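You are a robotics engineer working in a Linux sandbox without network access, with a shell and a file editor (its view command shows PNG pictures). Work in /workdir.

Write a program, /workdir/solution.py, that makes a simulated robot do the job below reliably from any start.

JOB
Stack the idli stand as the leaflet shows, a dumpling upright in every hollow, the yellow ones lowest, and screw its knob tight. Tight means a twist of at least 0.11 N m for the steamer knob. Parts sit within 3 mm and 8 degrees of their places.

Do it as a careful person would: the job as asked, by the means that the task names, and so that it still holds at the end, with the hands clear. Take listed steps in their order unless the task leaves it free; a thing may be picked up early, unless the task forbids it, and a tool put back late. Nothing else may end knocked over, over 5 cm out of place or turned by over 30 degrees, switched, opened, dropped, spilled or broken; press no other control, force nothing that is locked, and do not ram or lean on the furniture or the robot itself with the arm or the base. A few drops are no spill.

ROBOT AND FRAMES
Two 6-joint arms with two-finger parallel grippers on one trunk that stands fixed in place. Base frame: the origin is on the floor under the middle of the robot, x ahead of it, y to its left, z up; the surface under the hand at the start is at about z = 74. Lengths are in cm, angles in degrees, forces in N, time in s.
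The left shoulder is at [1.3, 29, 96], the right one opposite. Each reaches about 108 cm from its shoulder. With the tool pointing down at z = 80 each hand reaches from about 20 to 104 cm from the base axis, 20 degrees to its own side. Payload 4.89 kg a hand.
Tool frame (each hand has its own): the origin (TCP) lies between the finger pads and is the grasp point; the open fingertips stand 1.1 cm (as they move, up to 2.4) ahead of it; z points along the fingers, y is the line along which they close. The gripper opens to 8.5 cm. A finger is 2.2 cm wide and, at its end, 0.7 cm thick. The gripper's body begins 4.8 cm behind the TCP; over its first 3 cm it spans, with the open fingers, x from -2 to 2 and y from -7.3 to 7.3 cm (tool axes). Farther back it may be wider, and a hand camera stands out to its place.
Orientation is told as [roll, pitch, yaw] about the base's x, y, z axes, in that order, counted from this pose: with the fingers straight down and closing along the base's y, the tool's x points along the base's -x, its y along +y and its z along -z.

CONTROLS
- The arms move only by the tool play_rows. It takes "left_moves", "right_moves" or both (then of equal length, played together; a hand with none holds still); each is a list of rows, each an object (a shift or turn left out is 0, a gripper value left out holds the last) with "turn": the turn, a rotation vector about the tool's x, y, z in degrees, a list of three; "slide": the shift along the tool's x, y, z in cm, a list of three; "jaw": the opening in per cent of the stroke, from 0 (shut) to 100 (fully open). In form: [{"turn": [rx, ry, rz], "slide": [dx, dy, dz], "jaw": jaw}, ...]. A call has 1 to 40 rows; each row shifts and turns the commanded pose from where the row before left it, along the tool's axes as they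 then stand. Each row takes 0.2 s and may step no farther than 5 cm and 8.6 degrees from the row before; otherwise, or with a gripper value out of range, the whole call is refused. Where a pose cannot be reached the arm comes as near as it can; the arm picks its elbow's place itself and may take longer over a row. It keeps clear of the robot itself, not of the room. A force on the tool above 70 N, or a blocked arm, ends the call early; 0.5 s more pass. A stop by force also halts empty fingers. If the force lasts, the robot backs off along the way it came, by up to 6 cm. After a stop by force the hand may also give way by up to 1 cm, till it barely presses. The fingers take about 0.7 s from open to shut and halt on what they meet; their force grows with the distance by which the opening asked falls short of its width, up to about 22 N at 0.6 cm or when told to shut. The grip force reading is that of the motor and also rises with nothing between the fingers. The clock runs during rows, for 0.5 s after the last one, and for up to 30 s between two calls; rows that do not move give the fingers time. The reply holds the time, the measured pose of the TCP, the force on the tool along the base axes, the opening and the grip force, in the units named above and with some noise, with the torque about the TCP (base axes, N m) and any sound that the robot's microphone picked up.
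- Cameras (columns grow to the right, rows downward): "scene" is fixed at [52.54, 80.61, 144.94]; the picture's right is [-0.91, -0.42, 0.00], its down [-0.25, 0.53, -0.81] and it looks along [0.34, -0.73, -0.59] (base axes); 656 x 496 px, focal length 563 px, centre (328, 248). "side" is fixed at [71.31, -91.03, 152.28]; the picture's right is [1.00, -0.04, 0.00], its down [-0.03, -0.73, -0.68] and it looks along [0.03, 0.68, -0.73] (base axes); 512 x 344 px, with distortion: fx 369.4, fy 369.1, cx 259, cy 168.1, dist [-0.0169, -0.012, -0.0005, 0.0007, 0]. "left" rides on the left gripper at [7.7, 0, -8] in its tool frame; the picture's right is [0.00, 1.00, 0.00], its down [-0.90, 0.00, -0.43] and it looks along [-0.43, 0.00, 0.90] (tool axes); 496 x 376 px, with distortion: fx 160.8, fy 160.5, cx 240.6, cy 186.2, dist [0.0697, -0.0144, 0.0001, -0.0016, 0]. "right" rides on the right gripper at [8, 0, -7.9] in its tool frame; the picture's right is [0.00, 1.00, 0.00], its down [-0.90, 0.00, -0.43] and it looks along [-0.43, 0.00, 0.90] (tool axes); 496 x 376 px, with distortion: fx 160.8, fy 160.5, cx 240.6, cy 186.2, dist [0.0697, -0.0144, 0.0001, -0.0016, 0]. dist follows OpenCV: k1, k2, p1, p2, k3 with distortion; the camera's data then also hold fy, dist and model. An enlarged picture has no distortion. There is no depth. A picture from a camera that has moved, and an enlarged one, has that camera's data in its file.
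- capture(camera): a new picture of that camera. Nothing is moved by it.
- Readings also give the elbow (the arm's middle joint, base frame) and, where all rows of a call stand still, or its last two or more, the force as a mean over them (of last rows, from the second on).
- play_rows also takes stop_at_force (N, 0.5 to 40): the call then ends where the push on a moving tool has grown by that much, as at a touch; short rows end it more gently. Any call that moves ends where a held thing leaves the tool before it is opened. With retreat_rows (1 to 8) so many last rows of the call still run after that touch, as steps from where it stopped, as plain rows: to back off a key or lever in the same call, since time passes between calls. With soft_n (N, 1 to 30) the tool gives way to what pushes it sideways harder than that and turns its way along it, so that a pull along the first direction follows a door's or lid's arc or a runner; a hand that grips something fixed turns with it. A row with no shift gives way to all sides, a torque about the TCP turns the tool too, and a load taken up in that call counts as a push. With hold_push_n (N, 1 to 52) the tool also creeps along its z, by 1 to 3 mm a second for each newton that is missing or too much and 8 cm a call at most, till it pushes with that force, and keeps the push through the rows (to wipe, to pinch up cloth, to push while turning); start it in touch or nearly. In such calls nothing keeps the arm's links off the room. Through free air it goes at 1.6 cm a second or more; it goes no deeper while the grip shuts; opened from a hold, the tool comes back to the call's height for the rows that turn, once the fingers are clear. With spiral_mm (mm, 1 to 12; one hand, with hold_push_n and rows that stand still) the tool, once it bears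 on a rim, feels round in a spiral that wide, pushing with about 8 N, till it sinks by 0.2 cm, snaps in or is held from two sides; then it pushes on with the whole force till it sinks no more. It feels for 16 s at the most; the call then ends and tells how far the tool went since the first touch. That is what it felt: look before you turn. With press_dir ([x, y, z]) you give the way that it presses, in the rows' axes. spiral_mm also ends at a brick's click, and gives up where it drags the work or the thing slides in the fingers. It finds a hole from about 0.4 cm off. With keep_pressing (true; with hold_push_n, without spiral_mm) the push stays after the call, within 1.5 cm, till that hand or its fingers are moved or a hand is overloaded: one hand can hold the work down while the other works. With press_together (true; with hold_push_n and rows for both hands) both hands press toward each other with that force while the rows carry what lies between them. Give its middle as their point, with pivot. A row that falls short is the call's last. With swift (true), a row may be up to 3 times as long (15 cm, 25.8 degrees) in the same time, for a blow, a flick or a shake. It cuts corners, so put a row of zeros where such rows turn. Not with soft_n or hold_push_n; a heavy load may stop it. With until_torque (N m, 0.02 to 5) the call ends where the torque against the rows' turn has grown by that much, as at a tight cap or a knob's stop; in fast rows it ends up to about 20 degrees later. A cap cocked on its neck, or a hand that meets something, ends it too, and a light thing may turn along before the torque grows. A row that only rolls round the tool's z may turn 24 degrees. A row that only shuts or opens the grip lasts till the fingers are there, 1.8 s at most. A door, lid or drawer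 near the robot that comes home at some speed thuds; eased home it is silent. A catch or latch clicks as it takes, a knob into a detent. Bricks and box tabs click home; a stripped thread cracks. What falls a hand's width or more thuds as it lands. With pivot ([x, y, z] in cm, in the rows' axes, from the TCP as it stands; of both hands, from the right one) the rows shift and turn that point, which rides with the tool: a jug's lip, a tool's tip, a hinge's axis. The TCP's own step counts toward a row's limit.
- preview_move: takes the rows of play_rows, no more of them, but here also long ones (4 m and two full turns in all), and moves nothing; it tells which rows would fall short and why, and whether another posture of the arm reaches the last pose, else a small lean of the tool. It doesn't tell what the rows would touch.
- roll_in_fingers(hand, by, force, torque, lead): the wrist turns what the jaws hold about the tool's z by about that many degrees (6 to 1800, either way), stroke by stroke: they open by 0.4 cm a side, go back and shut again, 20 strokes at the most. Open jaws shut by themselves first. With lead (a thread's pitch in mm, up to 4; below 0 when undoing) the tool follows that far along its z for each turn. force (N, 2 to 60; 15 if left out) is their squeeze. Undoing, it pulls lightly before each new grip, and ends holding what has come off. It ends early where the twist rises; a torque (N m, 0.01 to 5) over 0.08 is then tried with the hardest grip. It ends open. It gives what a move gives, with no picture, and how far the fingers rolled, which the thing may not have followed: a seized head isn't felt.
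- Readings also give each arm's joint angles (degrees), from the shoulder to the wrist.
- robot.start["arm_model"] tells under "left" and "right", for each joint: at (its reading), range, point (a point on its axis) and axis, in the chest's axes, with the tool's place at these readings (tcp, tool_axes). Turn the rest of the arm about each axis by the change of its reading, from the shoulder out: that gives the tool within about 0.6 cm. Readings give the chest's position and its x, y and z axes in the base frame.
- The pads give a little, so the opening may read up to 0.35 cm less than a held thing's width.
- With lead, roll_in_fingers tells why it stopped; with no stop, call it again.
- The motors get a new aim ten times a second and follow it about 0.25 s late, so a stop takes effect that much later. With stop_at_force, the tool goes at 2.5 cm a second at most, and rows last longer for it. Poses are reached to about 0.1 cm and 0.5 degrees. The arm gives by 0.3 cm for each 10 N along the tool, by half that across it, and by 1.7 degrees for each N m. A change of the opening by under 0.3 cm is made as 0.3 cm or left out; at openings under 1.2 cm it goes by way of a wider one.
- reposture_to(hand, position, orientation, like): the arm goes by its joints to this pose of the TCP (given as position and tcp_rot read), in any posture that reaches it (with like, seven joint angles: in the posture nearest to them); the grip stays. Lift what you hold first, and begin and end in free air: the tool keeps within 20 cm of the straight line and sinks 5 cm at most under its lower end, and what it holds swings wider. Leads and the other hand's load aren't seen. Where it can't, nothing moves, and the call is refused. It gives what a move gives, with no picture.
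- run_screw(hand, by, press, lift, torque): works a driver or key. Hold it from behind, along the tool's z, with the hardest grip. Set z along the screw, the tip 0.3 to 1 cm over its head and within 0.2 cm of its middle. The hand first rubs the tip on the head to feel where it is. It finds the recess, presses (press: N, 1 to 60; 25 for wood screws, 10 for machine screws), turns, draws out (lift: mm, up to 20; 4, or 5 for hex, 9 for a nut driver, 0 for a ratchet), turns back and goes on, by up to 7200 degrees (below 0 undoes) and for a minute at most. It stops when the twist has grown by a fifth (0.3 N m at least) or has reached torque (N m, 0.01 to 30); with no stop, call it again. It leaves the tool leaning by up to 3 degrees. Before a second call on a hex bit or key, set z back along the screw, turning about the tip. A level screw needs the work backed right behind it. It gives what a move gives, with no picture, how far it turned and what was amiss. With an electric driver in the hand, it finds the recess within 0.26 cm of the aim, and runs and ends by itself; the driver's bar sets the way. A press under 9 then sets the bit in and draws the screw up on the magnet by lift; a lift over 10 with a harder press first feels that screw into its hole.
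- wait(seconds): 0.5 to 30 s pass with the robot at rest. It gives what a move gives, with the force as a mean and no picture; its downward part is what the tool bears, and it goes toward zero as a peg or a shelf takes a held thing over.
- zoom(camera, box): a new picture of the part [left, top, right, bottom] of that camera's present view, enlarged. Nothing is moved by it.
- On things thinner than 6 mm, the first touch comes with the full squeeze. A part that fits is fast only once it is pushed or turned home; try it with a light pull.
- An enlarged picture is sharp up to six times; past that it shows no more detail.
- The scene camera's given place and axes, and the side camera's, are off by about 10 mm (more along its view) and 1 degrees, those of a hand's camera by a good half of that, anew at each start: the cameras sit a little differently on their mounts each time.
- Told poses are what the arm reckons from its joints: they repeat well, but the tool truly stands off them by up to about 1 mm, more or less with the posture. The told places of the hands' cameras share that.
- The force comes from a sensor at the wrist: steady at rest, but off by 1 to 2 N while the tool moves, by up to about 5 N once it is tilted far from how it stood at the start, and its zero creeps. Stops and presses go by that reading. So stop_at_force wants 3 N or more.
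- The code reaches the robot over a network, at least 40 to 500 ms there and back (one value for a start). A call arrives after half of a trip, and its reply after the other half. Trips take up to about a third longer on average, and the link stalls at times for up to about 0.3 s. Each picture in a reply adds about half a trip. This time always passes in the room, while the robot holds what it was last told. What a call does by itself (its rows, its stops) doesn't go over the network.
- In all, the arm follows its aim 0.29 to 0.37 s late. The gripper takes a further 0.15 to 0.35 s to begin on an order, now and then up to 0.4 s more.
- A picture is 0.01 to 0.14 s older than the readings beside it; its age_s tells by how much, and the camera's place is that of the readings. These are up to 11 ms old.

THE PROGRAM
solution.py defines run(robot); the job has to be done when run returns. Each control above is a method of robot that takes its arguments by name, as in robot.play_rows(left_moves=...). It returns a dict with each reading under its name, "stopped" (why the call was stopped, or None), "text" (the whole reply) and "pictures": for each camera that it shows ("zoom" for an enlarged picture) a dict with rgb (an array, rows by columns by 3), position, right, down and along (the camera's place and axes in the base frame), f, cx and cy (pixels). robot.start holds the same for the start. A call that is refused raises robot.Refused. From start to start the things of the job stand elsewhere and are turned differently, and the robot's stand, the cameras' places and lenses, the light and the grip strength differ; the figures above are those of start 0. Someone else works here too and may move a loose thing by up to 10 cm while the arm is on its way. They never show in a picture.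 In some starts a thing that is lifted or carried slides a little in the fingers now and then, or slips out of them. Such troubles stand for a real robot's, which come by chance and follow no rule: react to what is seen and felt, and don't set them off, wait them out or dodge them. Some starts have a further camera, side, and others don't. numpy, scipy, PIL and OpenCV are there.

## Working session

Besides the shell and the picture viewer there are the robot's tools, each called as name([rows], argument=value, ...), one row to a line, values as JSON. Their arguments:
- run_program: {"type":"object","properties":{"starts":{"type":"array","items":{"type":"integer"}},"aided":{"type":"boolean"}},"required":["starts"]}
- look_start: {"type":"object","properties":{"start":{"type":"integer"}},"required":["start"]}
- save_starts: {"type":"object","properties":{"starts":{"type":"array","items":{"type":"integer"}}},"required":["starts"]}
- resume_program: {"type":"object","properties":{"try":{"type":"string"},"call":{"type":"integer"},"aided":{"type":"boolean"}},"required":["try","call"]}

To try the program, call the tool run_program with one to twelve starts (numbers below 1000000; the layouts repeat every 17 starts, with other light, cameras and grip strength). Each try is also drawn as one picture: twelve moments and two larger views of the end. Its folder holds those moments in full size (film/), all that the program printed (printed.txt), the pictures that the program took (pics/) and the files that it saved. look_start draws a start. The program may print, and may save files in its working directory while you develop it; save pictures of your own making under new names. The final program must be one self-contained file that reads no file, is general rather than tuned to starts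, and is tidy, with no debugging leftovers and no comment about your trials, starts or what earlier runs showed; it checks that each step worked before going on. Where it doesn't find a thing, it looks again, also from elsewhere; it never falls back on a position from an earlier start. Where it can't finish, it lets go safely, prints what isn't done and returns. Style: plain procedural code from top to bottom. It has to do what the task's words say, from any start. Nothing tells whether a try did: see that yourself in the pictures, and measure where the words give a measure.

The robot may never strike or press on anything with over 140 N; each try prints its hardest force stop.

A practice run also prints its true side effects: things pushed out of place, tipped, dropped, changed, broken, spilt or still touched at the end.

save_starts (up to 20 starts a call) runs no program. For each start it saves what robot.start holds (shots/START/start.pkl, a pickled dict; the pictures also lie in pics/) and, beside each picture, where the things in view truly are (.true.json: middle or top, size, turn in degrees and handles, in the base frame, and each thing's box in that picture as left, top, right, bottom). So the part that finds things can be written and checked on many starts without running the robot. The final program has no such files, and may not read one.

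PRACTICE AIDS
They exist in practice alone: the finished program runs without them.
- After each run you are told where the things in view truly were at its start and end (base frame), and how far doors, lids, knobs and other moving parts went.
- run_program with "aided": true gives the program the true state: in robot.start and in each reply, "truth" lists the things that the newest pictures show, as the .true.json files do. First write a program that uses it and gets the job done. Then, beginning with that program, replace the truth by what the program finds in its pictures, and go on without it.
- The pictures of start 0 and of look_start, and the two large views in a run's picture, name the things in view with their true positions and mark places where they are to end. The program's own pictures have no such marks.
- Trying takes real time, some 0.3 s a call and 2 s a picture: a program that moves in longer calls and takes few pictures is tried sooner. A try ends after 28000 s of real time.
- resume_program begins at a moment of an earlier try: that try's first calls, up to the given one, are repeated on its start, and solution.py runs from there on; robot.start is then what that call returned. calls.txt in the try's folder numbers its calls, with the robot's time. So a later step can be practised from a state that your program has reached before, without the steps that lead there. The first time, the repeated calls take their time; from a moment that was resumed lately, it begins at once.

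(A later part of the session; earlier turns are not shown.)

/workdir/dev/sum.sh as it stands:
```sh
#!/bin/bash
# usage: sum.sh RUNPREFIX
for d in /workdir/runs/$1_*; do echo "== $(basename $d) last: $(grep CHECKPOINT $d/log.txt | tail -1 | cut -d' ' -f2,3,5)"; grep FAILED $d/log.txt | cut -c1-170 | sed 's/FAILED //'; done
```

```bash
cd /workdir; cat src/80_rims.py
```

```text
# ---------------------------------------------------------------- plates

def rim_pose(middle, way, side, lean):
    """The pose that grips a level plate's rim at a bearing from its middle, the camera to one side or the other."""
    grip = middle + (PLATE_RADIUS - 0.125) * heading(way) + RIM_GRIP_HEIGHT * UP
    return tool_pose(grip, -side * lean, 0, way - 90 * side, (0, 0, fingertip(0.5) - 0.58))


def strain(hand, pose):
    """How hard a pose is for an arm; infinite if it is out of reach."""
    stretch, twist, _, _ = posture(hand, pose)
    return 6 * max(0, stretch - 75) + max(0, abs(twist) - 140) if reachable(hand, pose) else np.inf


def stack_yaw(tiers):
    """The yaw that some stacked plates have in common."""
    return tiers[0]["yaw"] + np.mean([wrap(tier["yaw"] - tiers[0]["yaw"], 90) for tier in tiers])


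def rim_grips(hand, plate, thing):
    """The pose to take a plate and the plate's yaw on the stand, such that there is room at both ends. Or None.

    A gripped plate may settle at any lean to the fingers, so the stand has to be in reach for the least and the most.
    """
    low, high = (at_height(S["foot"]["at"], height) for height in (S["stack"] + DECK_THICKNESS, ROD_HEIGHT + 2.5))
    yaw, home, choices = bearing(plate[:3, 0]), bearing(S["shoulder"][hand] - low), []
    finals = stack_yaw(S["tiers"]) + np.arange(0, 360, 90) if S["tiers"] else yaw + np.arange(0, 360, 30)
    for side, final, corner in itertools.product((1, -1), finals, np.arange(0, 360, 22.5)):
        if abs(wrap(final + corner - home)) < 80:
            pose = rim_pose(plate[:3, 3], yaw + corner, side, RIM_LEAN)
            cost = strain(hand, pose) + max(strain(hand, rim_pose(high, final + corner, side, lean)) for lean in (3, 29))
            cost += abs(wrap(final + corner - home)) / 2 + abs(wrap(final - yaw)) / 4
            choices += [(cost, pose, side, final, corner)] if cost < np.inf else []
    for enough in (0.8, 0.3):
        for _, pose, side, final, corner in sorted(choices, key=lambda choice: choice[0]):
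            ends = [rim_pose(low, final + corner, side, lean) for lean in (3, 29)]
            if min(clearance(hand, end, 2.0, "rod") for end in ends) > 0.3 and room_for(hand, pose, 2.0, thing) > enough:
                return pose, final
    return None


def take_plate():
    """Picks up a plate by its rim. Returns the hand and the plate's yaw on the stand."""
    thing, _ = find("plate")
    for hand in sorted(HANDS, key=lambda hand: span(S["shoulder"][hand], thing["at"]) - (10 if hand == "left" else 0)):
        middle = at_height(thing["at"], DECK_HEIGHT)
        view = go_and_see(hand, middle, at_height(middle, 34), PLATE_RADIUS + 1)
        plate = view and plate_pose(view, frame(middle), 2.0)
        if plate is None:
            continue
        plate = frame(onto_plane(view, project(view, plate[:3, 3]), middle), bearing(plate[:3, 0]) * UP)
        grip = rim_grips(hand, plate, thing)
        trace(view, "plate", plate[:3, 3], bearing(plate[:3, 0]), grip and grip[1])
        if grip is not None:
            break
    else:
        raise Failed("a plate cannot be gripped")
    pose, yaw = grip
    travel(hand, pose @ frame((0, 0, -3.0)), opening=2.0)
    view = look(hand, plate[:3, 3], PLATE_RADIUS)
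    seen = plate_pose(view, plate, 0.8, turns=[-3, 0, 3])
    trace(view, "before grip", None if seen is None else seen[:3, 3] - plate[:3, 3])
    if seen is None:
        raise Failed("the plate has moved")
    touch_free(hand, shifted(pose, seen[:3, 3] - plate[:3, 3]))
    set_jaw(hand, 0.0)
    S["held"][hand] = {"shape": "plate", "pose": np.linalg.inv(pose_of(hand)) @ seen, "from": seen}
    drop_from_list(thing)
    lift(hand, 3.5, 1.0)
    plate_in_hand(hand)
    return hand, yaw


def plate_in_hand(hand):
    """Sees anew how the held plate lies in the fingers, and returns its pose."""
    check_grip(hand)
    held, tips = S["held"][hand]["pose"], np.array([0, 0, fingertip(0.5)])
    view = look(hand, apply(pose_of(hand), held[:3, 3]), PLATE_RADIUS)
    for rolls, turns in (([0], [0]), (range(-12, 13, 3), range(-9, 10, 3))):
        seen, score = track_plate(view, [view["tool"] @ frame(tips, (hinge, roll, 0)) @ frame(-tips) @ held @ frame(turn=turn * UP)
                                         for hinge in range(-30, 31, 2) for roll in rolls for turn in turns])
        trace(view, "in hand", score, turn_of(np.linalg.inv(view["tool"] @ held) @ seen), opening_of(hand), reading(hand, "grasp_force"))
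        if score > 0.48:
            S["held"][hand]["pose"] = held = np.linalg.inv(view["tool"]) @ seen
            S["load"][hand] = apply(held, [PLATE_RADIUS * ring / 6 * heading(way) - DECK_HEIGHT * UP
                                           for ring in range(1, 7) for way in range(0, 360, 60 // ring)])
            return seen
    raise Failed("the plate is not seen in the hand")


def holding(hand, place, yaw):
    """The pose of the tool that has the held plate level at a place."""
    return frame(place, yaw * UP) @ np.linalg.inv(S["held"][hand]["pose"])


def put_plate_back(hand):
    """Lays the held plate down where it was taken from."""
    plate = S["held"][hand]["from"]
    carry(hand, holding(hand, plate[:3, 3] + 3 * UP, bearing(plate[:3, 0])), 1.7)
    plate_in_hand(hand)
    follow(hand, [holding(hand, plate[:3, 3], bearing(plate[:3, 0]))], 0.5, stop_at_force=6.0)
    let_go(hand, 2.0, -3.5 * S["aim"][hand][:3, 2])


def centre_plate(hand, tip, yaw):
    """Brings the held plate's hole over the rod's tip, as the other hand's camera sees both."""
    hover = tip + 1.0 * UP
    carry(hand, holding(hand, hover + 2 * UP, yaw), 1.7)
    plate_in_hand(hand)
    move(hand, [holding(hand, hover, yaw)], 1.0)
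    for _ in range(4):
        plate = pose_of(hand) @ S["held"][hand]["pose"]
        view = look(other_hand(hand), plate[:3, 3], PLATE_RADIUS - 1)
        shifts = itertools.product(np.arange(-0.6, 0.7, 0.15), np.arange(-0.6, 0.7, 0.15), [0])
        seen, score = track_plate(view, [shifted(plate, shift) for shift in shifts], 0.05)
        hole = onto_plane(view, project(view, seen[:3, 3]), plate[:3, 3])
        trace(view, "watch", score, hole - tip, seen[2, 3] - plate[2, 3], turn_of(np.linalg.inv(plate) @ seen))
        if score < 0.4:
            raise Failed("the plate is not seen over the rod")
        if span(hole, tip) < 0.04:
            return
        move(hand, [shifted(S["aim"][hand], (tip - hole) * [1, 1, 0])])


def thread_plate():
    """Threads a plate on the rod while the other hand watches from above, and lets it down on the stack."""
    hand, yaw = take_plate()
    for _ in range(4):
        hover = holding(hand, at_height(S["foot"]["at"], ROD_HEIGHT + 2.5), yaw)
        over_stand(other_hand(hand), ROD_HEIGHT + 27, [hover, raised(hover), S["aim"][hand]])
        if span(holding(hand, S["foot"]["at"], yaw)[:3, 3], hover[:3, 3]) > 1.5:
            park(other_hand(hand))
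            continue
        tip = see_tip(other_hand(hand))
        centre_plate(hand, tip, yaw)
        stopped = follow(hand, [shifted(S["aim"][hand], -2.7 * UP)], 0.3, stop_at_force=4.0)
        if not stopped and plate_in_hand(hand)[2, 3] < tip[2] - 0.9:
            break
        lift(hand, 4.0, 1.0)
        carry(hand, shifted(hover, 13 * heading(bearing(hover[:3, 3] - tip))), 1.7)
    else:
        raise Failed("the plate did not go on the rod")
    park(other_hand(hand))
    deck = at_height(plate_in_hand(hand)[:3, 3], S["stack"] + DECK_THICKNESS + 0.05)
    follow(hand, [holding(hand, deck + 2.5 * UP, yaw), holding(hand, deck, yaw)], 0.5, stop_at_force=6.0)
    trace(None, "plate down", plate_in_hand(hand)[:3, 3] - deck)
    let_go(hand, 2.0, -3.5 * S["aim"][hand][:3, 2])


def top_plate(view, deck, yaws, least=0.4):
    """The pose of the plate that lies on the stand at a height, or None."""
    middle = at_height(S["foot"]["at"], deck)
    shifts = list(itertools.product((-0.25, 0, 0.25), (-0.25, 0, 0.25), [0]))
    seen, score = track_plate(view, [frame(middle + shift, yaw * UP) for yaw in yaws for shift in shifts], 0.02)
    trace(view, "top plate", score, seen[:3, 3] - middle, bearing(seen[:3, 0]), tilt_of(seen[:3, 2]))
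    if score < (least if np.linalg.norm(seen[:3, 3] - middle) < 0.3 else 0.4) or abs(seen[2, 3] - middle[2]) > 1.0:
        return None
    return shifted(seen, onto_plane(view, project(view, seen[:3, 3]), middle) - seen[:3, 3])


def plate_is_on():
    """Whether a new plate lies on the stack. Notes it as a tier."""
    hand, deck = hands_for(S["foot"]["at"])[0], S["stack"] + DECK_THICKNESS
    middle = at_height(S["foot"]["at"], deck)
    view = go_and_see(hand, middle, at_height(middle, ROD_HEIGHT + 22), PLATE_RADIUS + 1)
    plate = view and top_plate(view, deck, range(0, 90, 2))
    if plate is None:
        return False
    S["tiers"].append({"deck": deck, "yaw": bearing(plate[:3, 0]), "filled": [], "askew": []})
    S["stack"] = deck
    return True


# ---------------------------------------------------------------- dumplings

def see_top_plate(hand):
    """A picture of the top plate from where the hand is, and that plate's pose."""
    tier = S["tiers"][-1]
    for turns in (range(-6, 7, 2), range(-44, 45, 2)):
        view = look(hand, at_height(S["foot"]["at"], tier["deck"]), PLATE_RADIUS)
        plate = top_plate(view, tier["deck"], tier["yaw"] + np.array(turns), 0.25)
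        if plate is not None:
            tier["yaw"], S["foot"]["at"] = bearing(plate[:3, 0]), plate[:3, 3]
            return view, plate
        see_stand(hand)
    raise Failed("the plate on the stand is not seen")


def seat(plate, index, shape):
    """Where the middle of a dumpling lies that sits in a hollow of a plate."""
    return apply(plate, HOLLOW_OFFSET * heading(45 + 90 * index) + (WAIST[shape] - HOLLOW_DEPTH) * UP)


def release_in_hollow(hand, index):
    """Lowers the held dumpling from above into a hollow, lets it go and draws the hand up."""
    held = S["held"][hand]
    _, plate = see_top_plate(hand)
    check_grip(hand)
    pose = shifted(S["aim"][hand], seat(plate, index, held["shape"]) + RELEASE_HEIGHT * UP - apply(pose_of(hand), held["point"]))
    move(hand, [shifted(pose, 1.5 * UP)], 1.5)
    if not follow(hand, [pose], 0.4, stop_at_force=3.5):
        follow(hand, [pose])
    let_go(hand, SOFT_GRIP + 0.45, 3.5 * UP)
    move(hand, [shifted(S["aim"][hand], 3 * UP)], opening=STROKE)


def camera_over(point, radius):
    """The hand whose camera looks down on a point of the stand. One goes there if none is."""
    for hand in HANDS:
        if span((pose_of(hand) @ mount_of(hand))[:3, 3], point) < 2 and in_sight(hand, pose_of(hand), point, radius):
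            return hand
    for hand in hands_for(point):
        pose = viewpoint(hand, point, at_height(point, ROD_HEIGHT + 13 + 1.5 * radius), radius)
        if pose is not None:
            travel(hand, pose, opening=STROKE)
            return hand
    raise Failed("no hand can look down on the stand")


def in_hollow(hand, kind, index):
    """The upright dumpling that a hand's camera sees in a hollow from where it is, and how far off the middle. Or None."""
    middle = seat(see_top_plate(hand)[1], index, kind)
    view = look(hand, middle, 3.6)
    seen, score = silhouette(view, kind, middle, UP, 0.8)
    seen = onto_plane(view, project(view, seen), middle)
    if kind == "round":
        upright = score > 0.55 and sample(hues(view["rgb"])["yellow"].astype(np.uint8), project(view, seen)[None, None]).all()
    else:
        star = pleats(view, seen + TIP_OVER_WAIST * UP, 0.3)[1]
        upright = score > 0.35 and star > 0.17
        trace(None, "star", star)
    trace(view, "set", middle, seen - middle, score, upright)
    return ({"kind": kind, "shape": kind, "axis": UP, "at": seen}, span(seen, middle)) if upright else None


def lift_off_plate(thing, way):
    """Takes a dumpling from the top plate, with a finger on either side of a way if there is room. Returns the hand."""
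    opening = SOFT_GRIP + 0.55
    for askew, pitch, hand in itertools.product((0.1, 0.35, 0.7, 1.1), (LEAN, 50), hands_for(thing["at"])):
        poses = all_round(thing["at"] + RELEASE_HEIGHT * UP, pitch, GRIP_POINT[thing["shape"]], way)
        pose = best_pose(hand, [pose for pose in poses if abs(pose[:3, 1] @ heading(way)) < askew], opening, "hollow", least=0.0)
        if pose is not None:
            break
    else:
        raise Failed("there is no room to grip a dumpling on the plate")
    travel(hand, shifted(pose, 3.5 * UP), opening=opening)
    seen = sight(hand, thing["shape"], thing["at"], thing["axis"])
    pose, thing["at"] = shifted(pose, seen - thing["at"]), seen
    move(hand, [shifted(pose, 2 * UP)])
    if follow(hand, [pose], 0.3, stop_at_force=3.0):
        lift(hand, 0.1)
    grasp(hand, thing)
    S["held"][hand]["pitch"] = pitch
    check_grip(hand)
    lift(hand, 4.5, 1.5)
    return hand


def any_lie(view, kind, middle, reach, step, known):
    """The best fit of a dumpling that lies anyhow near a point, away from known places: score, middle, axis."""
    for place in known:
        ring = place + 2.3 * np.array([heading(a) for a in range(0, 360, 20)])
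        cv2.fillConvexPoly(view["free"], project(view, ring).astype(np.int32), 0)
    score, seen, axis = max(((*silhouette(view, kind, middle, axis, reach, 0.06)[::-1], axis) for axis in [UP] + tilted_axes(step)),
                            key=lambda fit: fit[0])
    return score, onto_plane(view, project(view, seen), middle), axis


def stray_on_plate(kind):
    """A dumpling that lies on the top plate and is not noted as set, or None."""
    tier = S["tiers"][-1]
    middle = at_height(S["foot"]["at"], tier["deck"] + 0.5)
    hand = camera_over(middle, PLATE_RADIUS)
    view, plate = see_top_plate(hand)
    known = [seat(plate, index, kind) for index in tier["filled"] + tier["askew"]]
    for _ in range(4):
        place = any_lie(view, kind, plate[:3, 3] + 0.5 * UP, PLATE_RADIUS - 1.5, 20, known)[1]
        rise = np.clip(0.6 * (min(span(place, hollow(index)) for index in range(4)) - 0.9), 0, HOLLOW_DEPTH)
        place = onto_plane(view, project(view, place), place + rise * UP)
        close = look(hand, place, 3.6)
        score, place, axis = any_lie(close, kind, place, 0.6, 8, known)
        trace(close, "stray", score, apply(np.linalg.inv(plate), place), tilt_of(axis), bearing(axis), fullness(close, kind, place))
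        if score > 0.55 and fullness(close, kind, place) > 0.9:
            return {"kind": kind, "shape": kind, "axis": axis, "at": place - 0.3 * UP}
        known.append(place)
    return None


def clear_plate(kind):
    """If the table holds fewer dumplings than are left to set, takes those that lie astray off the top plate."""
    tier = S["tiers"][-1]
    wanted = 4 * LAYERS[len(S["tiers"]) - 1:].count(kind) - len(tier["filled"] + tier["askew"])
    for _ in range(6 if len(listed(kind)) < wanted else 0):
        thing = stray_on_plate(kind)
        if thing is None:
            return
        hand = lift_off_plate(thing, bearing(thing["axis"]))
        check_grip(hand)
        put_down(hand, free_spots(hand, 5.0) or free_spots(hand, 3.0))


def set_dumpling(kind, index):
    """Fetches a dumpling and sets it into a hollow of the top plate."""
    hand = fetch(kind, (LEAN, 50), hollow(index), "hollow")
    held, place = S["held"][hand], hollow(index) + (WAIST[kind] + RELEASE_HEIGHT) * UP
    pose = best_pose(hand, all_round(place, held["pitch"], held["point"]), SOFT_GRIP + 0.45, "hollow", least=-0.15)
    if pose is None:
        raise Failed("there is no room to set a dumpling into its hollow")
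    carry(hand, shifted(pose, 4 * UP))
    release_in_hollow(hand, index)


def centre_dumpling(kind, index):
    """Makes sure that a dumpling sits upright in a hollow, and sets it anew while it is off the middle."""
    for allowed in (0.22, 0.24, 0.26, 0.28, np.inf):
        found = in_hollow(camera_over(hollow(index), 3.6), kind, index)
        if found is None:
            raise Failed("a dumpling does not sit upright in its hollow")
        if found[1] < allowed:
            return
        release_in_hollow(lift_off_plate(found[0], bearing(found[0]["at"] - hollow(index))), index)


def fill_plate(kind):
    """Centres the dumplings that sit askew in the top plate, and sets one into each empty hollow."""
    tier = S["tiers"][-1]
    if S["attempt"]:
        clear_plate(kind)
    for index in sorted((0, 2, 1, 3), key=lambda index: index not in tier["askew"]):
        if index not in tier["filled"]:
            if index not in tier["askew"]:
                set_dumpling(kind, index)
            centre_dumpling(kind, index)
            tier["filled"].append(index)
            S["slid"] = 0
            checkpoint("d%dp%d" % (len(tier["filled"]), len(S["tiers"])))


def plate_is_full(kind):
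    """Whether a dumpling sits upright in the middle of each hollow of the top plate. Notes where one does or sits askew."""
    tier, centred, askew = S["tiers"][-1], [], []
    for index in (3, 0, 1, 2):
        found = in_hollow(camera_over(hollow(index), 3.6), kind, index)
        if found is not None:
            (centred if found[1] < (0.35 if index in tier["filled"] else 0.25) else askew).append(index)
    tier.update(filled=centred, askew=askew)
    return len(centred) == 4


# ---------------------------------------------------------------- the knob

def push(hand, force, rows=({},) * 5, **options):
    """Plays rows while the tool pushes ahead with a force."""
    note(hand, S["robot"].play_rows(**{hand + "_moves": list(rows)}, hold_push_n=force, **options))


def feel_down(hand, pose):
    """Lowers the held knob from a pose till it bears on something. Returns the tool's height there."""
    move(hand, [shifted(S["aim"][hand], UP * max(0.0, pose[2, 3] + 0.3 - S["aim"][hand][2, 3])), shifted(pose, 0.3 * UP)], 1.5)
    move(hand, [pose])
    follow(hand, [shifted(pose, -1.5 * UP)], 0.15, stop_at_force=3.5)
    push(hand, 5)
    trace(None, "feel", pose_of(hand)[:3, 3] - pose[:3, 3], reading(hand, "force"))
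    return pose_of(hand)[2, 3]


def roll_knob(hand, by):
    """Rolls the knob along its thread. True if it has become hard to turn."""
    stopped = note(hand, S["robot"].roll_in_fingers(hand=hand, by=by, force=20, torque=0.15, lead=LEAD * np.sign(by)))
    trace(None, "roll", S["reply"]["text"].split("fingers rolled")[-1].replace("\n", " "), pose_of(hand)[:3, 3])
    return stopped


def start_knob():
    """Sets the knob on the rod, makes sure that it sinks over the tip, and gives it its first turns."""
    hand = fetch("knob", (0,), at_height(S["foot"]["at"], ROD_HEIGHT - 3), "rod")
    point = S["held"][hand]["point"]
    for _ in range(3):
        poses = all_round(at_height(S["foot"]["at"], ROD_HEIGHT + WAIST["knob"] + 1.5), 0, point + [3.5, 0, 0])
        carry(hand, min(poses, key=lambda pose: strain(hand, pose) + strain(hand, pose @ frame((3.5, 0, 0))) + abs(posture(hand, pose)[1]) / 9))
        check_grip(hand)
        if see_stand(hand):
            break
    else:
        raise Failed("the stand was not found")
    tip, middle = see_tip(hand), apply(pose_of(hand), point)
    view = look(hand, middle, 3.0)
    seen, score = silhouette(view, "knob", middle, UP, 0.8)
    trace(view, "held knob", (seen - middle) @ pose_of(hand)[:3, :3], score, point)
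    if score < 0.3 or np.linalg.norm(seen - middle) > 0.35:
        raise Failed("the knob does not sit straight in the fingers")
    pose = shifted(S["aim"][hand], tip + (WAIST["knob"] + 0.5) * UP - middle)
    on_tip = feel_down(hand, pose @ frame((0, 0.6, 0)))
    if feel_down(hand, pose) > on_tip - 0.15:
        push(hand, 8, spiral_mm=3)
        trace(None, "spiral", pose_of(hand)[:3, 3] - pose[:3, 3], reading(hand, "force"))
        if pose_of(hand)[2, 3] > on_tip - 0.15:
            raise Failed("the knob did not go on the rod")
    roll_knob(hand, 600)
    let_go(hand, WIDTH["knob"] + 1.7, 3.5 * UP)


def knob_height():
    """How far the knob stands above the top spacer, seen at a slant. None if it is not on the rod."""
    hand = hands_for(S["foot"]["at"])[0]
    middle = at_height(S["foot"]["at"], S["stack"] + WAIST["knob"])
    eye = middle + 20 * heading(bearing(S["shoulder"][hand] - middle)) + 18 * UP
    if go_and_see(hand, middle, eye, PLATE_RADIUS, pitches=(-15, -30, 0)) is None:
        raise Failed("the knob cannot be seen from the side")
    middle = at_height(see_top_plate(hand)[1][:3, 3], S["stack"] + WAIST["knob"])
    view = look(hand, middle, 3.4)
    seen, score = silhouette(view, "knob", middle + 0.3 * UP, UP, 0.7)
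    seen = onto_plane(view, project(view, seen), middle, heading(bearing(eye - middle)))
    trace(view, "knob height", seen - middle, score)
    return seen[2] - middle[2] if score > 0.45 else None


def knob_is_on():
    return knob_height() is not None


def tighten_knob():
    """Screws the knob down. For the last twist the hand presses on it, so that the stand does not turn along."""
    hand = min(HANDS, key=lambda hand: knob_stretch(hand, S["foot"]["at"]))
    over_stand(hand)
    middle = at_height(S["foot"]["at"], S["stack"] + 0.4 + WAIST["knob"])
    pose = min(all_round(middle, 0, GRIP_POINT["knob"]), key=lambda pose: abs(posture(hand, pose)[1]))
    travel(hand, shifted(pose, 2.5 * UP), opening=WIDTH["knob"] + 1.7)
    view = look(hand, middle, 3.4)
    seen, score = silhouette(view, "knob", middle, UP, 0.9)
    trace(view, "knob there", (seen - middle) @ pose[:3, :3], score)
    if score < 0.35 or np.linalg.norm(seen - middle) > 0.6:
        raise Failed("the knob is not on the rod")
    touch_free(hand, pose)
    if S["attempt"]:
        roll_knob(hand, -270)
    S["twist"] = 0.0
    if any(roll_knob(hand, 900) for _ in range(4)):
        if posture(hand, pose_of(hand))[1] < -40:
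            move(hand, [S["aim"][hand] @ frame(turn=-90 * UP)])
        rest = reading(hand, "torque")[2]
        set_jaw(hand, 0.0)
        if abs(opening_of(hand) - WIDTH["knob"]) > 0.5:
            let_go(hand, WIDTH["knob"] + 1.7, 4 * UP)
            raise Failed("the fingers missed the knob")
        push(hand, 12)
        for _ in range(10):
            push(hand, 12, [{"turn": [0, 0, 2.5]}] * 3)
            S["twist"] = reading(hand, "torque")[2] - rest
            trace(None, "twist", S["twist"], rest, reading(hand, "force"))
            if S["twist"] > FINAL_TWIST:
                break
    let_go(hand, WIDTH["knob"] + 1.7, 4 * UP)


def knob_is_tight():
    height = knob_height() if S.get("twist", 0.0) > FINAL_TWIST else None
    return height is not None and height < 0.35
```

run_program(starts=[114,115,116,117,118,121,126])

```text
start 114: the program ran to its end; ended at 1642 s after 899 calls; force stops 0; side effects: none; picture: runs/045_start114/film.png
truly, at the start (base frame, cm): steamer foot middle [85.1, -7.8, 81.9], turned -71.0 degrees; short spacer middle [58.4, 14.4, 75.0], turned 44.0 degrees; steamer plate middle [72.0, 12.0, 75.2], turned -90.0 degrees; round dumpling middle [89.8, -48.9, 75.5], turned -126.0 degrees; round dumpling middle [73.7, -23.0, 76.5], turned 51.0 degrees; round dumpling middle [91.7, -26.3, 75.5], turned 129.0 degrees; round dumpling middle [80.7, -40.2, 76.5], turned -134.0 degrees; long spacer middle [69.0, -16.7, 76.2], turned 11.0 degrees; steamer plate middle [78.7, 37.9, 75.2], turned -46.0 degrees; pointed dumpling middle [70.4, -3.4, 75.8], turned 87.0 degrees; pointed dumpling middle [64.1, -9.5, 75.8], turned 65.0 degrees; pointed dumpling middle [60.1, -33.0, 75.8], turned -165.0 degrees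; pointed dumpling middle [93.3, -34.6, 75.8], turned -20.0 degrees; long spacer middle [65.5, -1.5, 76.2], turned 114.0 degrees; steamer plate middle [93.3, 20.7, 75.2], turned -53.0 degrees; pointed dumpling middle [66.7, -39.7, 76.8], turned -153.0 degrees
truly, at the end (base frame, cm): steamer foot middle [85.2, -7.7, 81.9], turned -76.0 degrees; short spacer middle [85.3, -7.7, 87.9], turned 88.0 degrees; steamer plate middle [85.2, -7.6, 77.2], turned -95.0 degrees; round dumpling middle [88.6, -11.7, 77.8], turned 59.0 degrees; round dumpling middle [89.2, -4.3, 77.8], turned 67.0 degrees; round dumpling middle [81.2, -10.8, 77.8], turned 145.0 degrees; round dumpling middle [81.9, -3.6, 77.8], turned -120.0 degrees; long spacer middle [85.2, -7.6, 79.7], turned -63.0 degrees; steamer plate middle [85.3, -7.6, 86.6], turned -95.0 degrees; pointed dumpling middle [89.2, -4.3, 82.8], turned -97.0 degrees; pointed dumpling middle [81.3, -11.1, 82.8], turned 42.0 degrees; pointed dumpling middle [89.3, -4.1, 87.5], turned 117.0 degrees; pointed dumpling middle [81.8, -3.8, 82.8], turned 4.0 degrees; long spacer middle [85.2, -7.7, 84.4], turned 86.0 degrees; steamer plate middle [85.3, -7.6, 81.9], turned -94.0 degrees; pointed dumpling middle [81.3, -11.0, 87.5], turned -169.0 degrees
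dumplings of plate 3: the right hand does not hold its part
spacer 4: the left hand was stopped in row 17 (left hand): the held thing left the tool; the commanded pose is now the measured one

start 115: the program ran to its end; ended at 1624 s after 862 calls; force stops 0; side effects: none; picture: runs/045_start115/film.png
truly, at the start (base frame, cm): steamer foot middle [84.4, 4.5, 81.9], turned -90.0 degrees; short spacer middle [73.3, -0.2, 75.0], turned 162.0 degrees; steamer plate middle [72.6, 24.1, 75.2], turned -1.0 degrees; round dumpling middle [60.2, -27.3, 75.5], turned -163.0 degrees; round dumpling middle [60.3, -35.3, 75.5], turned 176.0 degrees; round dumpling middle [95.5, 3.2, 75.5], turned 167.0 degrees; round dumpling middle [69.9, 5.8, 75.5], turned 58.0 degrees; long spacer middle [95.5, -8.2, 76.2], turned -170.0 degrees; steamer plate middle [75.0, 47.3, 75.2], turned -6.0 degrees; pointed dumpling middle [72.5, -44.6, 75.8], turned -2.0 degrees; pointed dumpling middle [100.9, -28.5, 75.8], turned -167.0 degrees; pointed dumpling middle [77.2, -33.4, 76.8], turned 176.0 degrees; pointed dumpling middle [88.0, -14.2, 75.8], turned 2.0 degrees; long spacer middle [63.6, -1.8, 76.2], turned 82.0 degrees; steamer plate middle [107.5, 31.8, 75.2], turned 4.0 degrees; pointed dumpling middle [94.8, -40.1, 75.8], turned 166.0 degrees
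truly, at the end (base frame, cm): steamer foot middle [84.4, 4.5, 81.9], turned -90.0 degrees; short spacer middle [84.4, 4.5, 76.2], turned 72.0 degrees; steamer plate middle [84.5, 4.4, 77.2], turned -1.0 degrees; round dumpling middle [88.0, 0.7, 77.8], turned -63.0 degrees; round dumpling middle [80.7, 0.8, 77.8], turned 174.0 degrees; round dumpling middle [95.5, 3.2, 75.5], turned 167.0 degrees; round dumpling middle [80.9, 8.3, 77.8], turned 89.0 degrees; long spacer middle [95.5, -8.2, 76.2], turned -170.0 degrees; steamer plate middle [75.0, 47.3, 75.2], turned -6.0 degrees; pointed dumpling middle [72.5, -44.6, 75.8], turned -2.0 degrees; pointed dumpling middle [100.9, -28.5, 75.8], turned -167.0 degrees; pointed dumpling middle [77.2, -33.4, 76.8], turned 176.0 degrees; pointed dumpling middle [88.0, -14.2, 75.8], turned 2.0 degrees; long spacer middle [63.6, -1.8, 76.2], turned 82.0 degrees; steamer plate middle [107.5, 31.8, 75.2], turned 4.0 degrees; pointed dumpling middle [94.8, -40.1, 75.8], turned 166.0 degrees
spacer 1: a thing is no longer where it was seen
dumplings of plate 1: there is no room to grip a yellow dumpling
dumplings of plate 1: there is no room to grip a yellow dumpling
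dumplings of plate 1: there is no room to grip a yellow dumpling
dumplings of plate 1: there is no room to grip a yellow dumpling
dumplings of plate 1: there is no room to grip a yellow dumpling
dumplings of plate 1: there is no room to grip a yellow dumpling
dumplings of plate 1: there is no room to grip a yellow dumpling
dumplings of plate 1: there is no room to grip a yellow dumpling
dumplings of plate 1: there is no room to grip a yellow dumpling
dumplings of plate 1: there is no room to grip a yellow dumpling
dumplings of plate 1: there is no room to grip a yellow dumpling
dumplings of plate 1: there is no room to grip a yellow dumpling
Not done: dumplings of plate 1, spacer 2, plate 2, dumplings of plate 2, spacer 3, plate 3, dumplings of plate 3, spacer 4, knob, tightening

start 116: the program ran to its end; ended at 2098 s after 1150 calls; force stops 0; side effects: none; picture: runs/045_start116/film.png
truly, at the start (base frame, cm): steamer foot middle [82.0, -3.0, 81.9], turned -90.0 degrees; short spacer middle [77.0, -13.1, 75.0], turned 34.0 degrees; steamer plate middle [70.5, 15.6, 75.2], turned -81.0 degrees; round dumpling middle [73.7, -51.7, 75.5], turned 129.0 degrees; round dumpling middle [67.6, 0.9, 75.5], turned -121.0 degrees; round dumpling middle [97.1, -12.0, 75.5], turned 84.0 degrees; round dumpling middle [65.2, -18.1, 76.5], turned -35.0 degrees; long spacer middle [70.4, -5.9, 76.2], turned 140.0 degrees; steamer plate middle [76.0, 40.4, 75.2], turned -68.0 degrees; pointed dumpling middle [72.8, -32.9, 76.8], turned 5.0 degrees; pointed dumpling middle [96.2, -1.0, 75.8], turned 145.0 degrees; pointed dumpling middle [60.2, -26.9, 75.8], turned 97.0 degrees; pointed dumpling middle [89.7, -26.9, 75.8], turned -47.0 degrees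; long spacer middle [84.8, 8.3, 76.2], turned 72.0 degrees; steamer plate middle [92.2, 25.7, 75.2], turned -49.0 degrees; pointed dumpling middle [89.2, -14.0, 75.8], turned 26.0 degrees
truly, at the end (base frame, cm): steamer foot middle [82.0, -3.0, 81.9], turned -90.0 degrees; short spacer middle [82.0, -3.0, 76.2], turned 3.0 degrees; steamer plate middle [82.1, -3.0, 77.2], turned -80.0 degrees; round dumpling middle [86.3, -5.9, 77.8], turned -20.0 degrees; round dumpling middle [85.1, 1.3, 77.8], turned 140.0 degrees; round dumpling middle [79.1, -7.2, 77.8], turned 123.0 degrees; round dumpling middle [77.9, 0.0, 77.8], turned 133.0 degrees; long spacer middle [82.0, -3.0, 79.7], turned 145.0 degrees; steamer plate middle [82.0, -2.9, 86.6], turned -78.0 degrees; pointed dumpling middle [84.9, 1.4, 87.5], turned 175.0 degrees; pointed dumpling middle [96.2, -1.0, 75.8], turned 145.0 degrees; pointed dumpling middle [79.2, -7.2, 87.5], turned 47.0 degrees; pointed dumpling middle [79.1, -7.3, 82.8], turned 3.0 degrees; long spacer middle [82.0, -2.9, 84.4], turned 67.0 degrees; steamer plate middle [82.0, -3.1, 81.9], turned -80.0 degrees; pointed dumpling middle [84.9, 1.2, 82.8], turned -134.0 degrees
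dumplings of plate 2: there is no room to grip a white dumpling
dumplings of plate 3: there is no room to grip a white dumpling
dumplings of plate 3: there is no room to grip a white dumpling
dumplings of plate 3: there is no room to grip a white dumpling
dumplings of plate 3: there is no room to grip a white dumpling
dumplings of plate 3: there is no room to grip a white dumpling
dumplings of plate 3: there is no room to grip a white dumpling
dumplings of plate 3: there is no room to grip a white dumpling
dumplings of plate 3: there is no room to grip a white dumpling
dumplings of plate 3: there is no room to grip a white dumpling
dumplings of plate 3: there is no room to grip a white dumpling
dumplings of plate 3: there is no room to grip a white dumpling
dumplings of plate 3: there is no room to grip a white dumpling
Not done: dumplings of plate 3, spacer 4, knob, tightening

start 117: the program ran to its end; ended at 1129 s after 666 calls; force stops 0; side effects: none; picture: runs/045_start117/film.png
truly, at the start (base frame, cm): steamer foot middle [83.2, -9.3, 81.9], turned -83.0 degrees; short spacer middle [72.5, -4.5, 75.0], turned 157.0 degrees; steamer plate middle [72.0, 12.0, 75.2], turned -90.0 degrees; round dumpling middle [94.2, -13.5, 75.5], turned 11.0 degrees; round dumpling middle [95.8, -6.3, 75.5], turned 65.0 degrees; round dumpling middle [65.8, -4.5, 75.5], turned -126.0 degrees; round dumpling middle [71.8, -32.0, 76.5], turned -9.0 degrees; long spacer middle [59.4, 15.2, 76.2], turned -44.0 degrees; steamer plate middle [79.9, 37.7, 75.2], turned -59.0 degrees; pointed dumpling middle [90.6, -34.3, 75.8], turned 176.0 degrees; pointed dumpling middle [95.3, -40.5, 75.8], turned -11.0 degrees; pointed dumpling middle [78.6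, -30.3, 76.8], turned -109.0 degrees; pointed dumpling middle [85.8, -57.8, 75.8], turned -26.0 degrees; long spacer middle [64.2, -10.0, 76.2], turned -87.0 degrees; steamer plate middle [92.6, 14.4, 75.2], turned -53.0 degrees; pointed dumpling middle [104.8, -53.5, 75.8], turned 149.0 degrees
truly, at the end (base frame, cm): steamer foot middle [83.1, -9.3, 81.9], turned -83.0 degrees; short spacer middle [72.5, -4.5, 75.0], turned 157.0 degrees; steamer plate middle [83.1, -9.3, 77.2], turned -87.0 degrees; round dumpling middle [94.2, -13.5, 75.5], turned 11.0 degrees; round dumpling middle [95.8, -6.3, 75.5], turned 65.0 degrees; round dumpling middle [86.6, -5.6, 77.8], turned -115.0 degrees; round dumpling middle [79.5, -13.2, 77.8], turned 30.0 degrees; long spacer middle [59.4, 15.2, 76.2], turned -44.0 degrees; steamer plate middle [79.9, 37.7, 75.2], turned -59.0 degrees; pointed dumpling middle [90.6, -34.3, 75.8], turned 176.0 degrees; pointed dumpling middle [95.3, -40.5, 75.8], turned -11.0 degrees; pointed dumpling middle [78.6, -30.3, 76.8], turned -109.0 degrees; pointed dumpling middle [85.8, -57.8, 75.8], turned -26.0 degrees; long spacer middle [64.2, -10.0, 76.2], turned -87.0 degrees; steamer plate middle [92.6, 14.4, 75.2], turned -53.0 degrees; pointed dumpling middle [104.8, -53.5, 75.8], turned 149.0 degrees
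dumplings of plate 1: there is no room to grip a yellow dumpling
dumplings of plate 1: there is no room to grip a yellow dumpling
dumplings of plate 1: there is no room to grip a yellow dumpling
dumplings of plate 1: there is no room to grip a yellow dumpling
dumplings of plate 1: there is no room to grip a yellow dumpling
dumplings of plate 1: there is no room to grip a yellow dumpling
dumplings of plate 1: there is no room to grip a yellow dumpling
dumplings of plate 1: there is no room to grip a yellow dumpling
dumplings of plate 1: there is no room to grip a yellow dumpling
dumplings of plate 1: there is no room to grip a yellow dumpling
dumplings of plate 1: there is no room to grip a yellow dumpling
dumplings of plate 1: there is no room to grip a yellow dumpling
Not done: dumplings of plate 1, spacer 2, plate 2, dumplings of plate 2, spacer 3, plate 3, dumplings of plate 3, spacer 4, knob, tightening

start 118: the program ran to its end; ended at 2058 s after 1107 calls; force stops 0; side effects: none; picture: runs/045_start118/film.png
truly, at the start (base frame, cm): steamer foot middle [83.7, 1.5, 81.9], turned -57.0 degrees; short spacer middle [71.7, -6.1, 75.0], turned -18.0 degrees; steamer plate middle [77.0, 22.0, 75.2], turned -90.0 degrees; round dumpling middle [102.3, -3.4, 75.5], turned -134.0 degrees; round dumpling middle [70.7, -15.3, 76.5], turned -58.0 degrees; round dumpling middle [105.2, -28.0, 75.5], turned 111.0 degrees; round dumpling middle [107.7, -35.6, 75.5], turned -84.0 degrees; long spacer middle [67.2, -6.8, 76.2], turned -18.0 degrees; steamer plate middle [80.7, 48.2, 75.2], turned -62.0 degrees; pointed dumpling middle [96.2, -11.9, 75.8], turned -71.0 degrees; pointed dumpling middle [101.2, 8.9, 75.8], turned 60.0 degrees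; pointed dumpling middle [69.8, -22.2, 76.8], turned 34.0 degrees; pointed dumpling middle [79.2, -45.9, 75.8], turned -84.0 degrees; long spacer middle [71.7, 3.4, 76.2], turned 42.0 degrees; steamer plate middle [97.3, 30.2, 75.2], turned -46.0 degrees; pointed dumpling middle [68.2, -30.0, 76.8], turned -147.0 degrees
truly, at the end (base frame, cm): steamer foot middle [83.7, 1.2, 81.9], turned -57.0 degrees; short spacer middle [83.8, 1.2, 76.2], turned -60.0 degrees; steamer plate middle [83.7, 1.2, 77.2], turned -89.0 degrees; round dumpling middle [87.4, 5.0, 77.8], turned 105.0 degrees; round dumpling middle [80.0, -2.6, 77.8], turned -136.0 degrees; round dumpling middle [79.9, 4.8, 77.8], turned 132.0 degrees; round dumpling middle [87.4, -2.4, 77.8], turned 36.0 degrees; long spacer middle [83.7, 1.2, 84.4], turned 28.0 degrees; steamer plate middle [83.8, 1.2, 86.6], turned 1.0 degrees; pointed dumpling middle [87.4, 4.9, 82.8], turned -172.0 degrees; pointed dumpling middle [80.1, -2.4, 82.8], turned 162.0 degrees; pointed dumpling middle [87.4, -2.5, 82.8], turned 34.0 degrees; pointed dumpling middle [80.1, 4.7, 87.5], turned -4.0 degrees; long spacer middle [83.7, 1.3, 79.7], turned 12.0 degrees; steamer plate middle [83.8, 1.2, 81.9], turned -89.0 degrees; pointed dumpling middle [87.3, 5.0, 87.5], turned -56.0 degrees
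dumplings of plate 2: the right hand does not hold its part
dumplings of plate 3: the plate on the stand is not seen
dumplings of plate 3: the plate on the stand is not seen
dumplings of plate 3: the plate on the stand is not seen
dumplings of plate 3: the plate on the stand is not seen

start 121: the program ran to its end; ended at 2179 s after 1001 calls; force stops 0; side effects: none; picture: runs/045_start121/film.png
truly, at the start (base frame, cm): steamer foot middle [83.4, 7.8, 81.9], turned -96.0 degrees; short spacer middle [68.1, 6.9, 75.0], turned -33.0 degrees; steamer plate middle [72.0, 27.0, 75.2], turned -90.0 degrees; round dumpling middle [96.3, 4.5, 75.5], turned 10.0 degrees; round dumpling middle [90.2, -4.3, 75.5], turned 136.0 degrees; round dumpling middle [62.5, 5.1, 75.5], turned 94.0 degrees; round dumpling middle [59.4, -11.5, 75.6], turned 123.0 degrees; long spacer middle [63.4, 10.5, 76.2], turned 121.0 degrees; steamer plate middle [75.1, 47.9, 75.2], turned -78.0 degrees; pointed dumpling middle [68.7, -14.2, 76.8], turned 53.0 degrees; pointed dumpling middle [72.5, -25.9, 76.8], turned 76.0 degrees; pointed dumpling middle [91.3, -10.9, 75.8], turned 16.0 degrees; pointed dumpling middle [83.0, -31.0, 76.8], turned 73.0 degrees; long spacer middle [70.1, 2.5, 76.2], turned 93.0 degrees; steamer plate middle [105.8, 35.3, 75.2], turned -168.0 degrees; pointed dumpling middle [81.5, -42.9, 75.8], turned -131.0 degrees
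truly, at the end (base frame, cm): steamer foot middle [83.1, 8.0, 81.9], turned -96.0 degrees; short spacer middle [83.1, 8.0, 87.9], turned 2.0 degrees; steamer plate middle [83.1, 8.0, 77.2], turned -91.0 degrees; round dumpling middle [86.9, 11.6, 77.8], turned 81.0 degrees; round dumpling middle [79.4, 4.5, 77.8], turned 30.0 degrees; round dumpling middle [79.4, 11.8, 77.8], turned 23.0 degrees; round dumpling middle [86.8, 4.3, 77.8], turned 33.0 degrees; long spacer middle [83.2, 7.9, 84.4], turned 124.0 degrees; steamer plate middle [83.1, 8.0, 86.6], turned -91.0 degrees; pointed dumpling middle [79.7, 11.9, 82.8], turned -106.0 degrees; pointed dumpling middle [86.6, 4.3, 82.8], turned 39.0 degrees; pointed dumpling middle [79.5, 4.4, 82.8], turned 15.0 degrees; pointed dumpling middle [79.5, 11.9, 87.5], turned 151.0 degrees; long spacer middle [83.2, 7.9, 79.7], turned 93.0 degrees; steamer plate middle [83.2, 8.0, 81.9], turned 178.0 degrees; pointed dumpling middle [87.0, 11.7, 87.5], turned 159.0 degrees
dumplings of plate 1: the left hand does not hold its part
dumplings of plate 2: the right hand does not hold its part

start 126: the program ran to its end; ended at 2194 s after 1093 calls; force stops 0; side effects: none; picture: runs/045_start126/film.png
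truly, at the start (base frame, cm): steamer foot middle [73.5, -3.5, 81.9], turned 4.0 degrees; short spacer middle [61.3, -10.4, 75.0], turned 21.0 degrees; steamer plate middle [71.4, 16.4, 75.2], turned -91.0 degrees; round dumpling middle [60.7, -26.4, 75.6], turned 84.0 degrees; round dumpling middle [97.6, -10.8, 75.5], turned -31.0 degrees; round dumpling middle [90.3, -40.1, 75.5], turned 0.0 degrees; round dumpling middle [78.9, -54.9, 75.5], turned -140.0 degrees; long spacer middle [86.8, -2.9, 76.2], turned -67.0 degrees; steamer plate middle [78.3, 40.4, 75.2], turned -38.0 degrees; pointed dumpling middle [87.9, -10.2, 75.8], turned 35.0 degrees; pointed dumpling middle [79.0, -26.5, 76.8], turned 36.0 degrees; pointed dumpling middle [85.7, -46.6, 75.8], turned -34.0 degrees; pointed dumpling middle [70.7, -35.0, 76.8], turned -174.0 degrees; long spacer middle [62.4, -2.6, 76.2], turned -129.0 degrees; steamer plate middle [92.0, 24.0, 75.2], turned -50.0 degrees; pointed dumpling middle [94.8, -34.2, 75.8], turned 150.0 degrees
truly, at the end (base frame, cm): steamer foot middle [73.4, -3.5, 81.9], turned 5.0 degrees; short spacer middle [73.4, -3.5, 76.2], turned -19.0 degrees; steamer plate middle [73.4, -3.5, 77.2], turned -91.0 degrees; round dumpling middle [69.6, -7.1, 77.8], turned -126.0 degrees; round dumpling middle [77.3, 0.2, 77.8], turned -172.0 degrees; round dumpling middle [69.7, 0.3, 77.8], turned -150.0 degrees; round dumpling middle [76.9, -7.3, 77.8], turned -110.0 degrees; long spacer middle [73.4, -3.5, 84.4], turned -68.0 degrees; steamer plate middle [73.4, -3.5, 86.6], turned -1.0 degrees; pointed dumpling middle [69.6, -7.0, 82.8], turned 105.0 degrees; pointed dumpling middle [69.8, 0.2, 82.8], turned -164.0 degrees; pointed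 dumpling middle [69.7, -7.2, 87.5], turned -2.0 degrees; pointed dumpling middle [76.9, -7.3, 82.8], turned 114.0 degrees; long spacer middle [73.3, -3.5, 79.7], turned -133.0 degrees; steamer plate middle [73.4, -3.5, 81.9], turned -92.0 degrees; pointed dumpling middle [69.8, 0.1, 87.5], turned 179.0 degrees
dumplings of plate 1: the left hand does not hold its part
dumplings of plate 1: the left hand does not hold its part
dumplings of plate 2: the right hand does not hold its part
dumplings of plate 3: the right hand does not hold its part
```

```bash
cd /workdir; dev/sum.sh 045 | uniq -c -f3 | cut -c1-200 | head -60; for s in 115 116 117; do grep -n "settle" runs/045_start$s/log.txt | cut -c1-200; done; cat dev/off.py; cat dev/sub.py
```

```text
      1 == 045_start114 last: c896 t1636 tightening
      1 274 c593 t986 dumplings of plate 3 the right hand does not hold its part 
      1 351 c750 t1226 spacer 4 the left hand was stopped in row 17 (left hand): the held thing left the tool; the commanded pose is now the measured one 
      1 == 045_start115 last: c366 t693 d3p1
      1 15 c75 t156 spacer 1 a thing is no longer where it was seen 
     12 67 c199 t396 dumplings of plate 1 there is no room to grip a yellow dumpling 
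      1 == 045_start116 last: c655 t1237 d3p3
      1 156 c364 t707 dumplings of plate 2 there is no room to grip a white dumpling 
     12 304 c663 t1255 dumplings of plate 3 there is no room to grip a white dumpling 
      1 == 045_start117 last: c259 t450 d2p1
     12 43 c119 t230 dumplings of plate 1 there is no room to grip a yellow dumpling 
      1 == 045_start118 last: c1104 t2050 tightening
      1 183 c422 t787 dumplings of plate 2 the right hand does not hold its part 
      4 290 c633 t1142 dumplings of plate 3 the plate on the stand is not seen 
      1 == 045_start121 last: c998 t2170 tightening
      1 60 c164 t361 dumplings of plate 1 the left hand does not hold its part 
      1 247 c612 t1282 dumplings of plate 2 the right hand does not hold its part 
      1 == 045_start126 last: c1090 t2187 tightening
      2 63 c171 t348 dumplings of plate 1 the left hand does not hold its part 
      1 202 c509 t975 dumplings of plate 2 the right hand does not hold its part 
      1 372 c876 t1622 dumplings of plate 3 the right hand does not hold its part 
4:4 c49 t103 settle [84.42  4.35 74.15] [84.42  4.35 74.15] []
36:41 c150 t294 settle [84.38  4.34 74.15] [84.38  4.34 74.15] []
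4:4 c50 t104 settle [82.01 -2.92 74.21] [82.01 -2.92 74.21] []
21:25 c91 t188 settle [82.06 -2.95 74.21] [82.06 -2.95 74.21] []
4:4 c50 t99 settle [83.16 -9.37 74.15] [83.16 -9.37 74.15] []
19:21 c79 t149 settle [83.14 -9.38 74.15] [83.14 -9.38 74.15] []
import glob,pickle,sys,json,os
_src=''.join(open(f).read() for f in sorted(glob.glob('/workdir/src/*.py')))
exec(compile(_src,'src','exec'))
drift=checkpoint=trace=save_quiet=lambda *a:None
np.set_printoptions(precision=2,suppress=True,linewidth=200)
S.update(table=74.0,things=[],tiers=[],stack=1.2,load={h:np.zeros((0,3)) for h in HANDS},shoulder={'left':np.array([1.3,29,96]),'right':np.array([1.3,-29,96])})
def load(f):
    v=pickle.load(open(f,'rb')); v['raw']=cv2.imdecode(v['png'],1)[:,:,::-1]; v['rgb']=(v['raw']/v.get('white',1)).astype(np.float32); v['free']=free_of_hand(v); return v
def bgr(v): return np.ascontiguousarray(np.clip(v['rgb'],0,255).astype(np.uint8)[:,:,::-1])
def mont(ims,cols,out='/tmp/v0.png',sc=1):
    h=max(i.shape[0] for i in ims);w=max(i.shape[1] for i in ims)
    ims=[cv2.copyMakeBorder(i,0,h-i.shape[0],0,w-i.shape[1],0) for i in ims]
    while len(ims)%cols: ims.append(ims[0]*0)
    m=np.vstack([np.hstack(ims[i:i+cols]) for i in range(0,len(ims),cols)])
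    if sc!=1: m=cv2.resize(m,None,fx=sc,fy=sc,interpolation=cv2.INTER_AREA if sc<1 else cv2.INTER_CUBIC)
    cv2.imwrite(out,m)
def lastrun(): return sorted(glob.glob('/workdir/runs/*'),key=os.path.getmtime)[-1]
STARTS=(17,18,19,20,21,22,23,24,27,28,29,30)
def cload(st,name):
    v=load('/workdir/runs/009_start%d/%s.pkl'%(st,name)); err,w=pickle.load(open('/workdir/dev/cal.pkl','rb'))[st,v['hand']]
    v['camera']=v['told']@err; v['rgb']=v['rgb']/w.astype(np.float32); v['free']=free_of_hand(v); return v
def truth(st): return pickle.load(open('/workdir/runs/009_start%d/truth.pkl'%st,'rb'))
def sub(f,a,b,n=1):
    import glob
    f=glob.glob('/workdir/src/%s*'%f)[0]
    s=open(f).read(); assert s.count(a)>=1,(f,a); assert n==0 or s.count(a)==n,(f,a,s.count(a)); open(f,'w').write(s.replace(a,b))
def redef(f,name,text):
    import glob,re
    f=glob.glob('/workdir/src/%s*'%f)[0]; s=open(f).read()
    m=re.search(r'^def %s\(.*?(?=^\S|\Z)'%name,s.replace('\ndef %s('%name,'\ndef %s('%name),re.S|re.M) 
    start=s.index('def %s('%name) if s.startswith('def %s('%name) else s.index('\ndef %s('%name)+1
    m=re.search(r'\n\n\n(?=\S)',s[start:]); end=start+m.start()+1 if m else len(s)
    if text: s=s[:start]+text.strip('\n')+'\n'+s[end:]
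    else: s=s[:start-2]+s[end:]
    open(f,'w').write(s)
```

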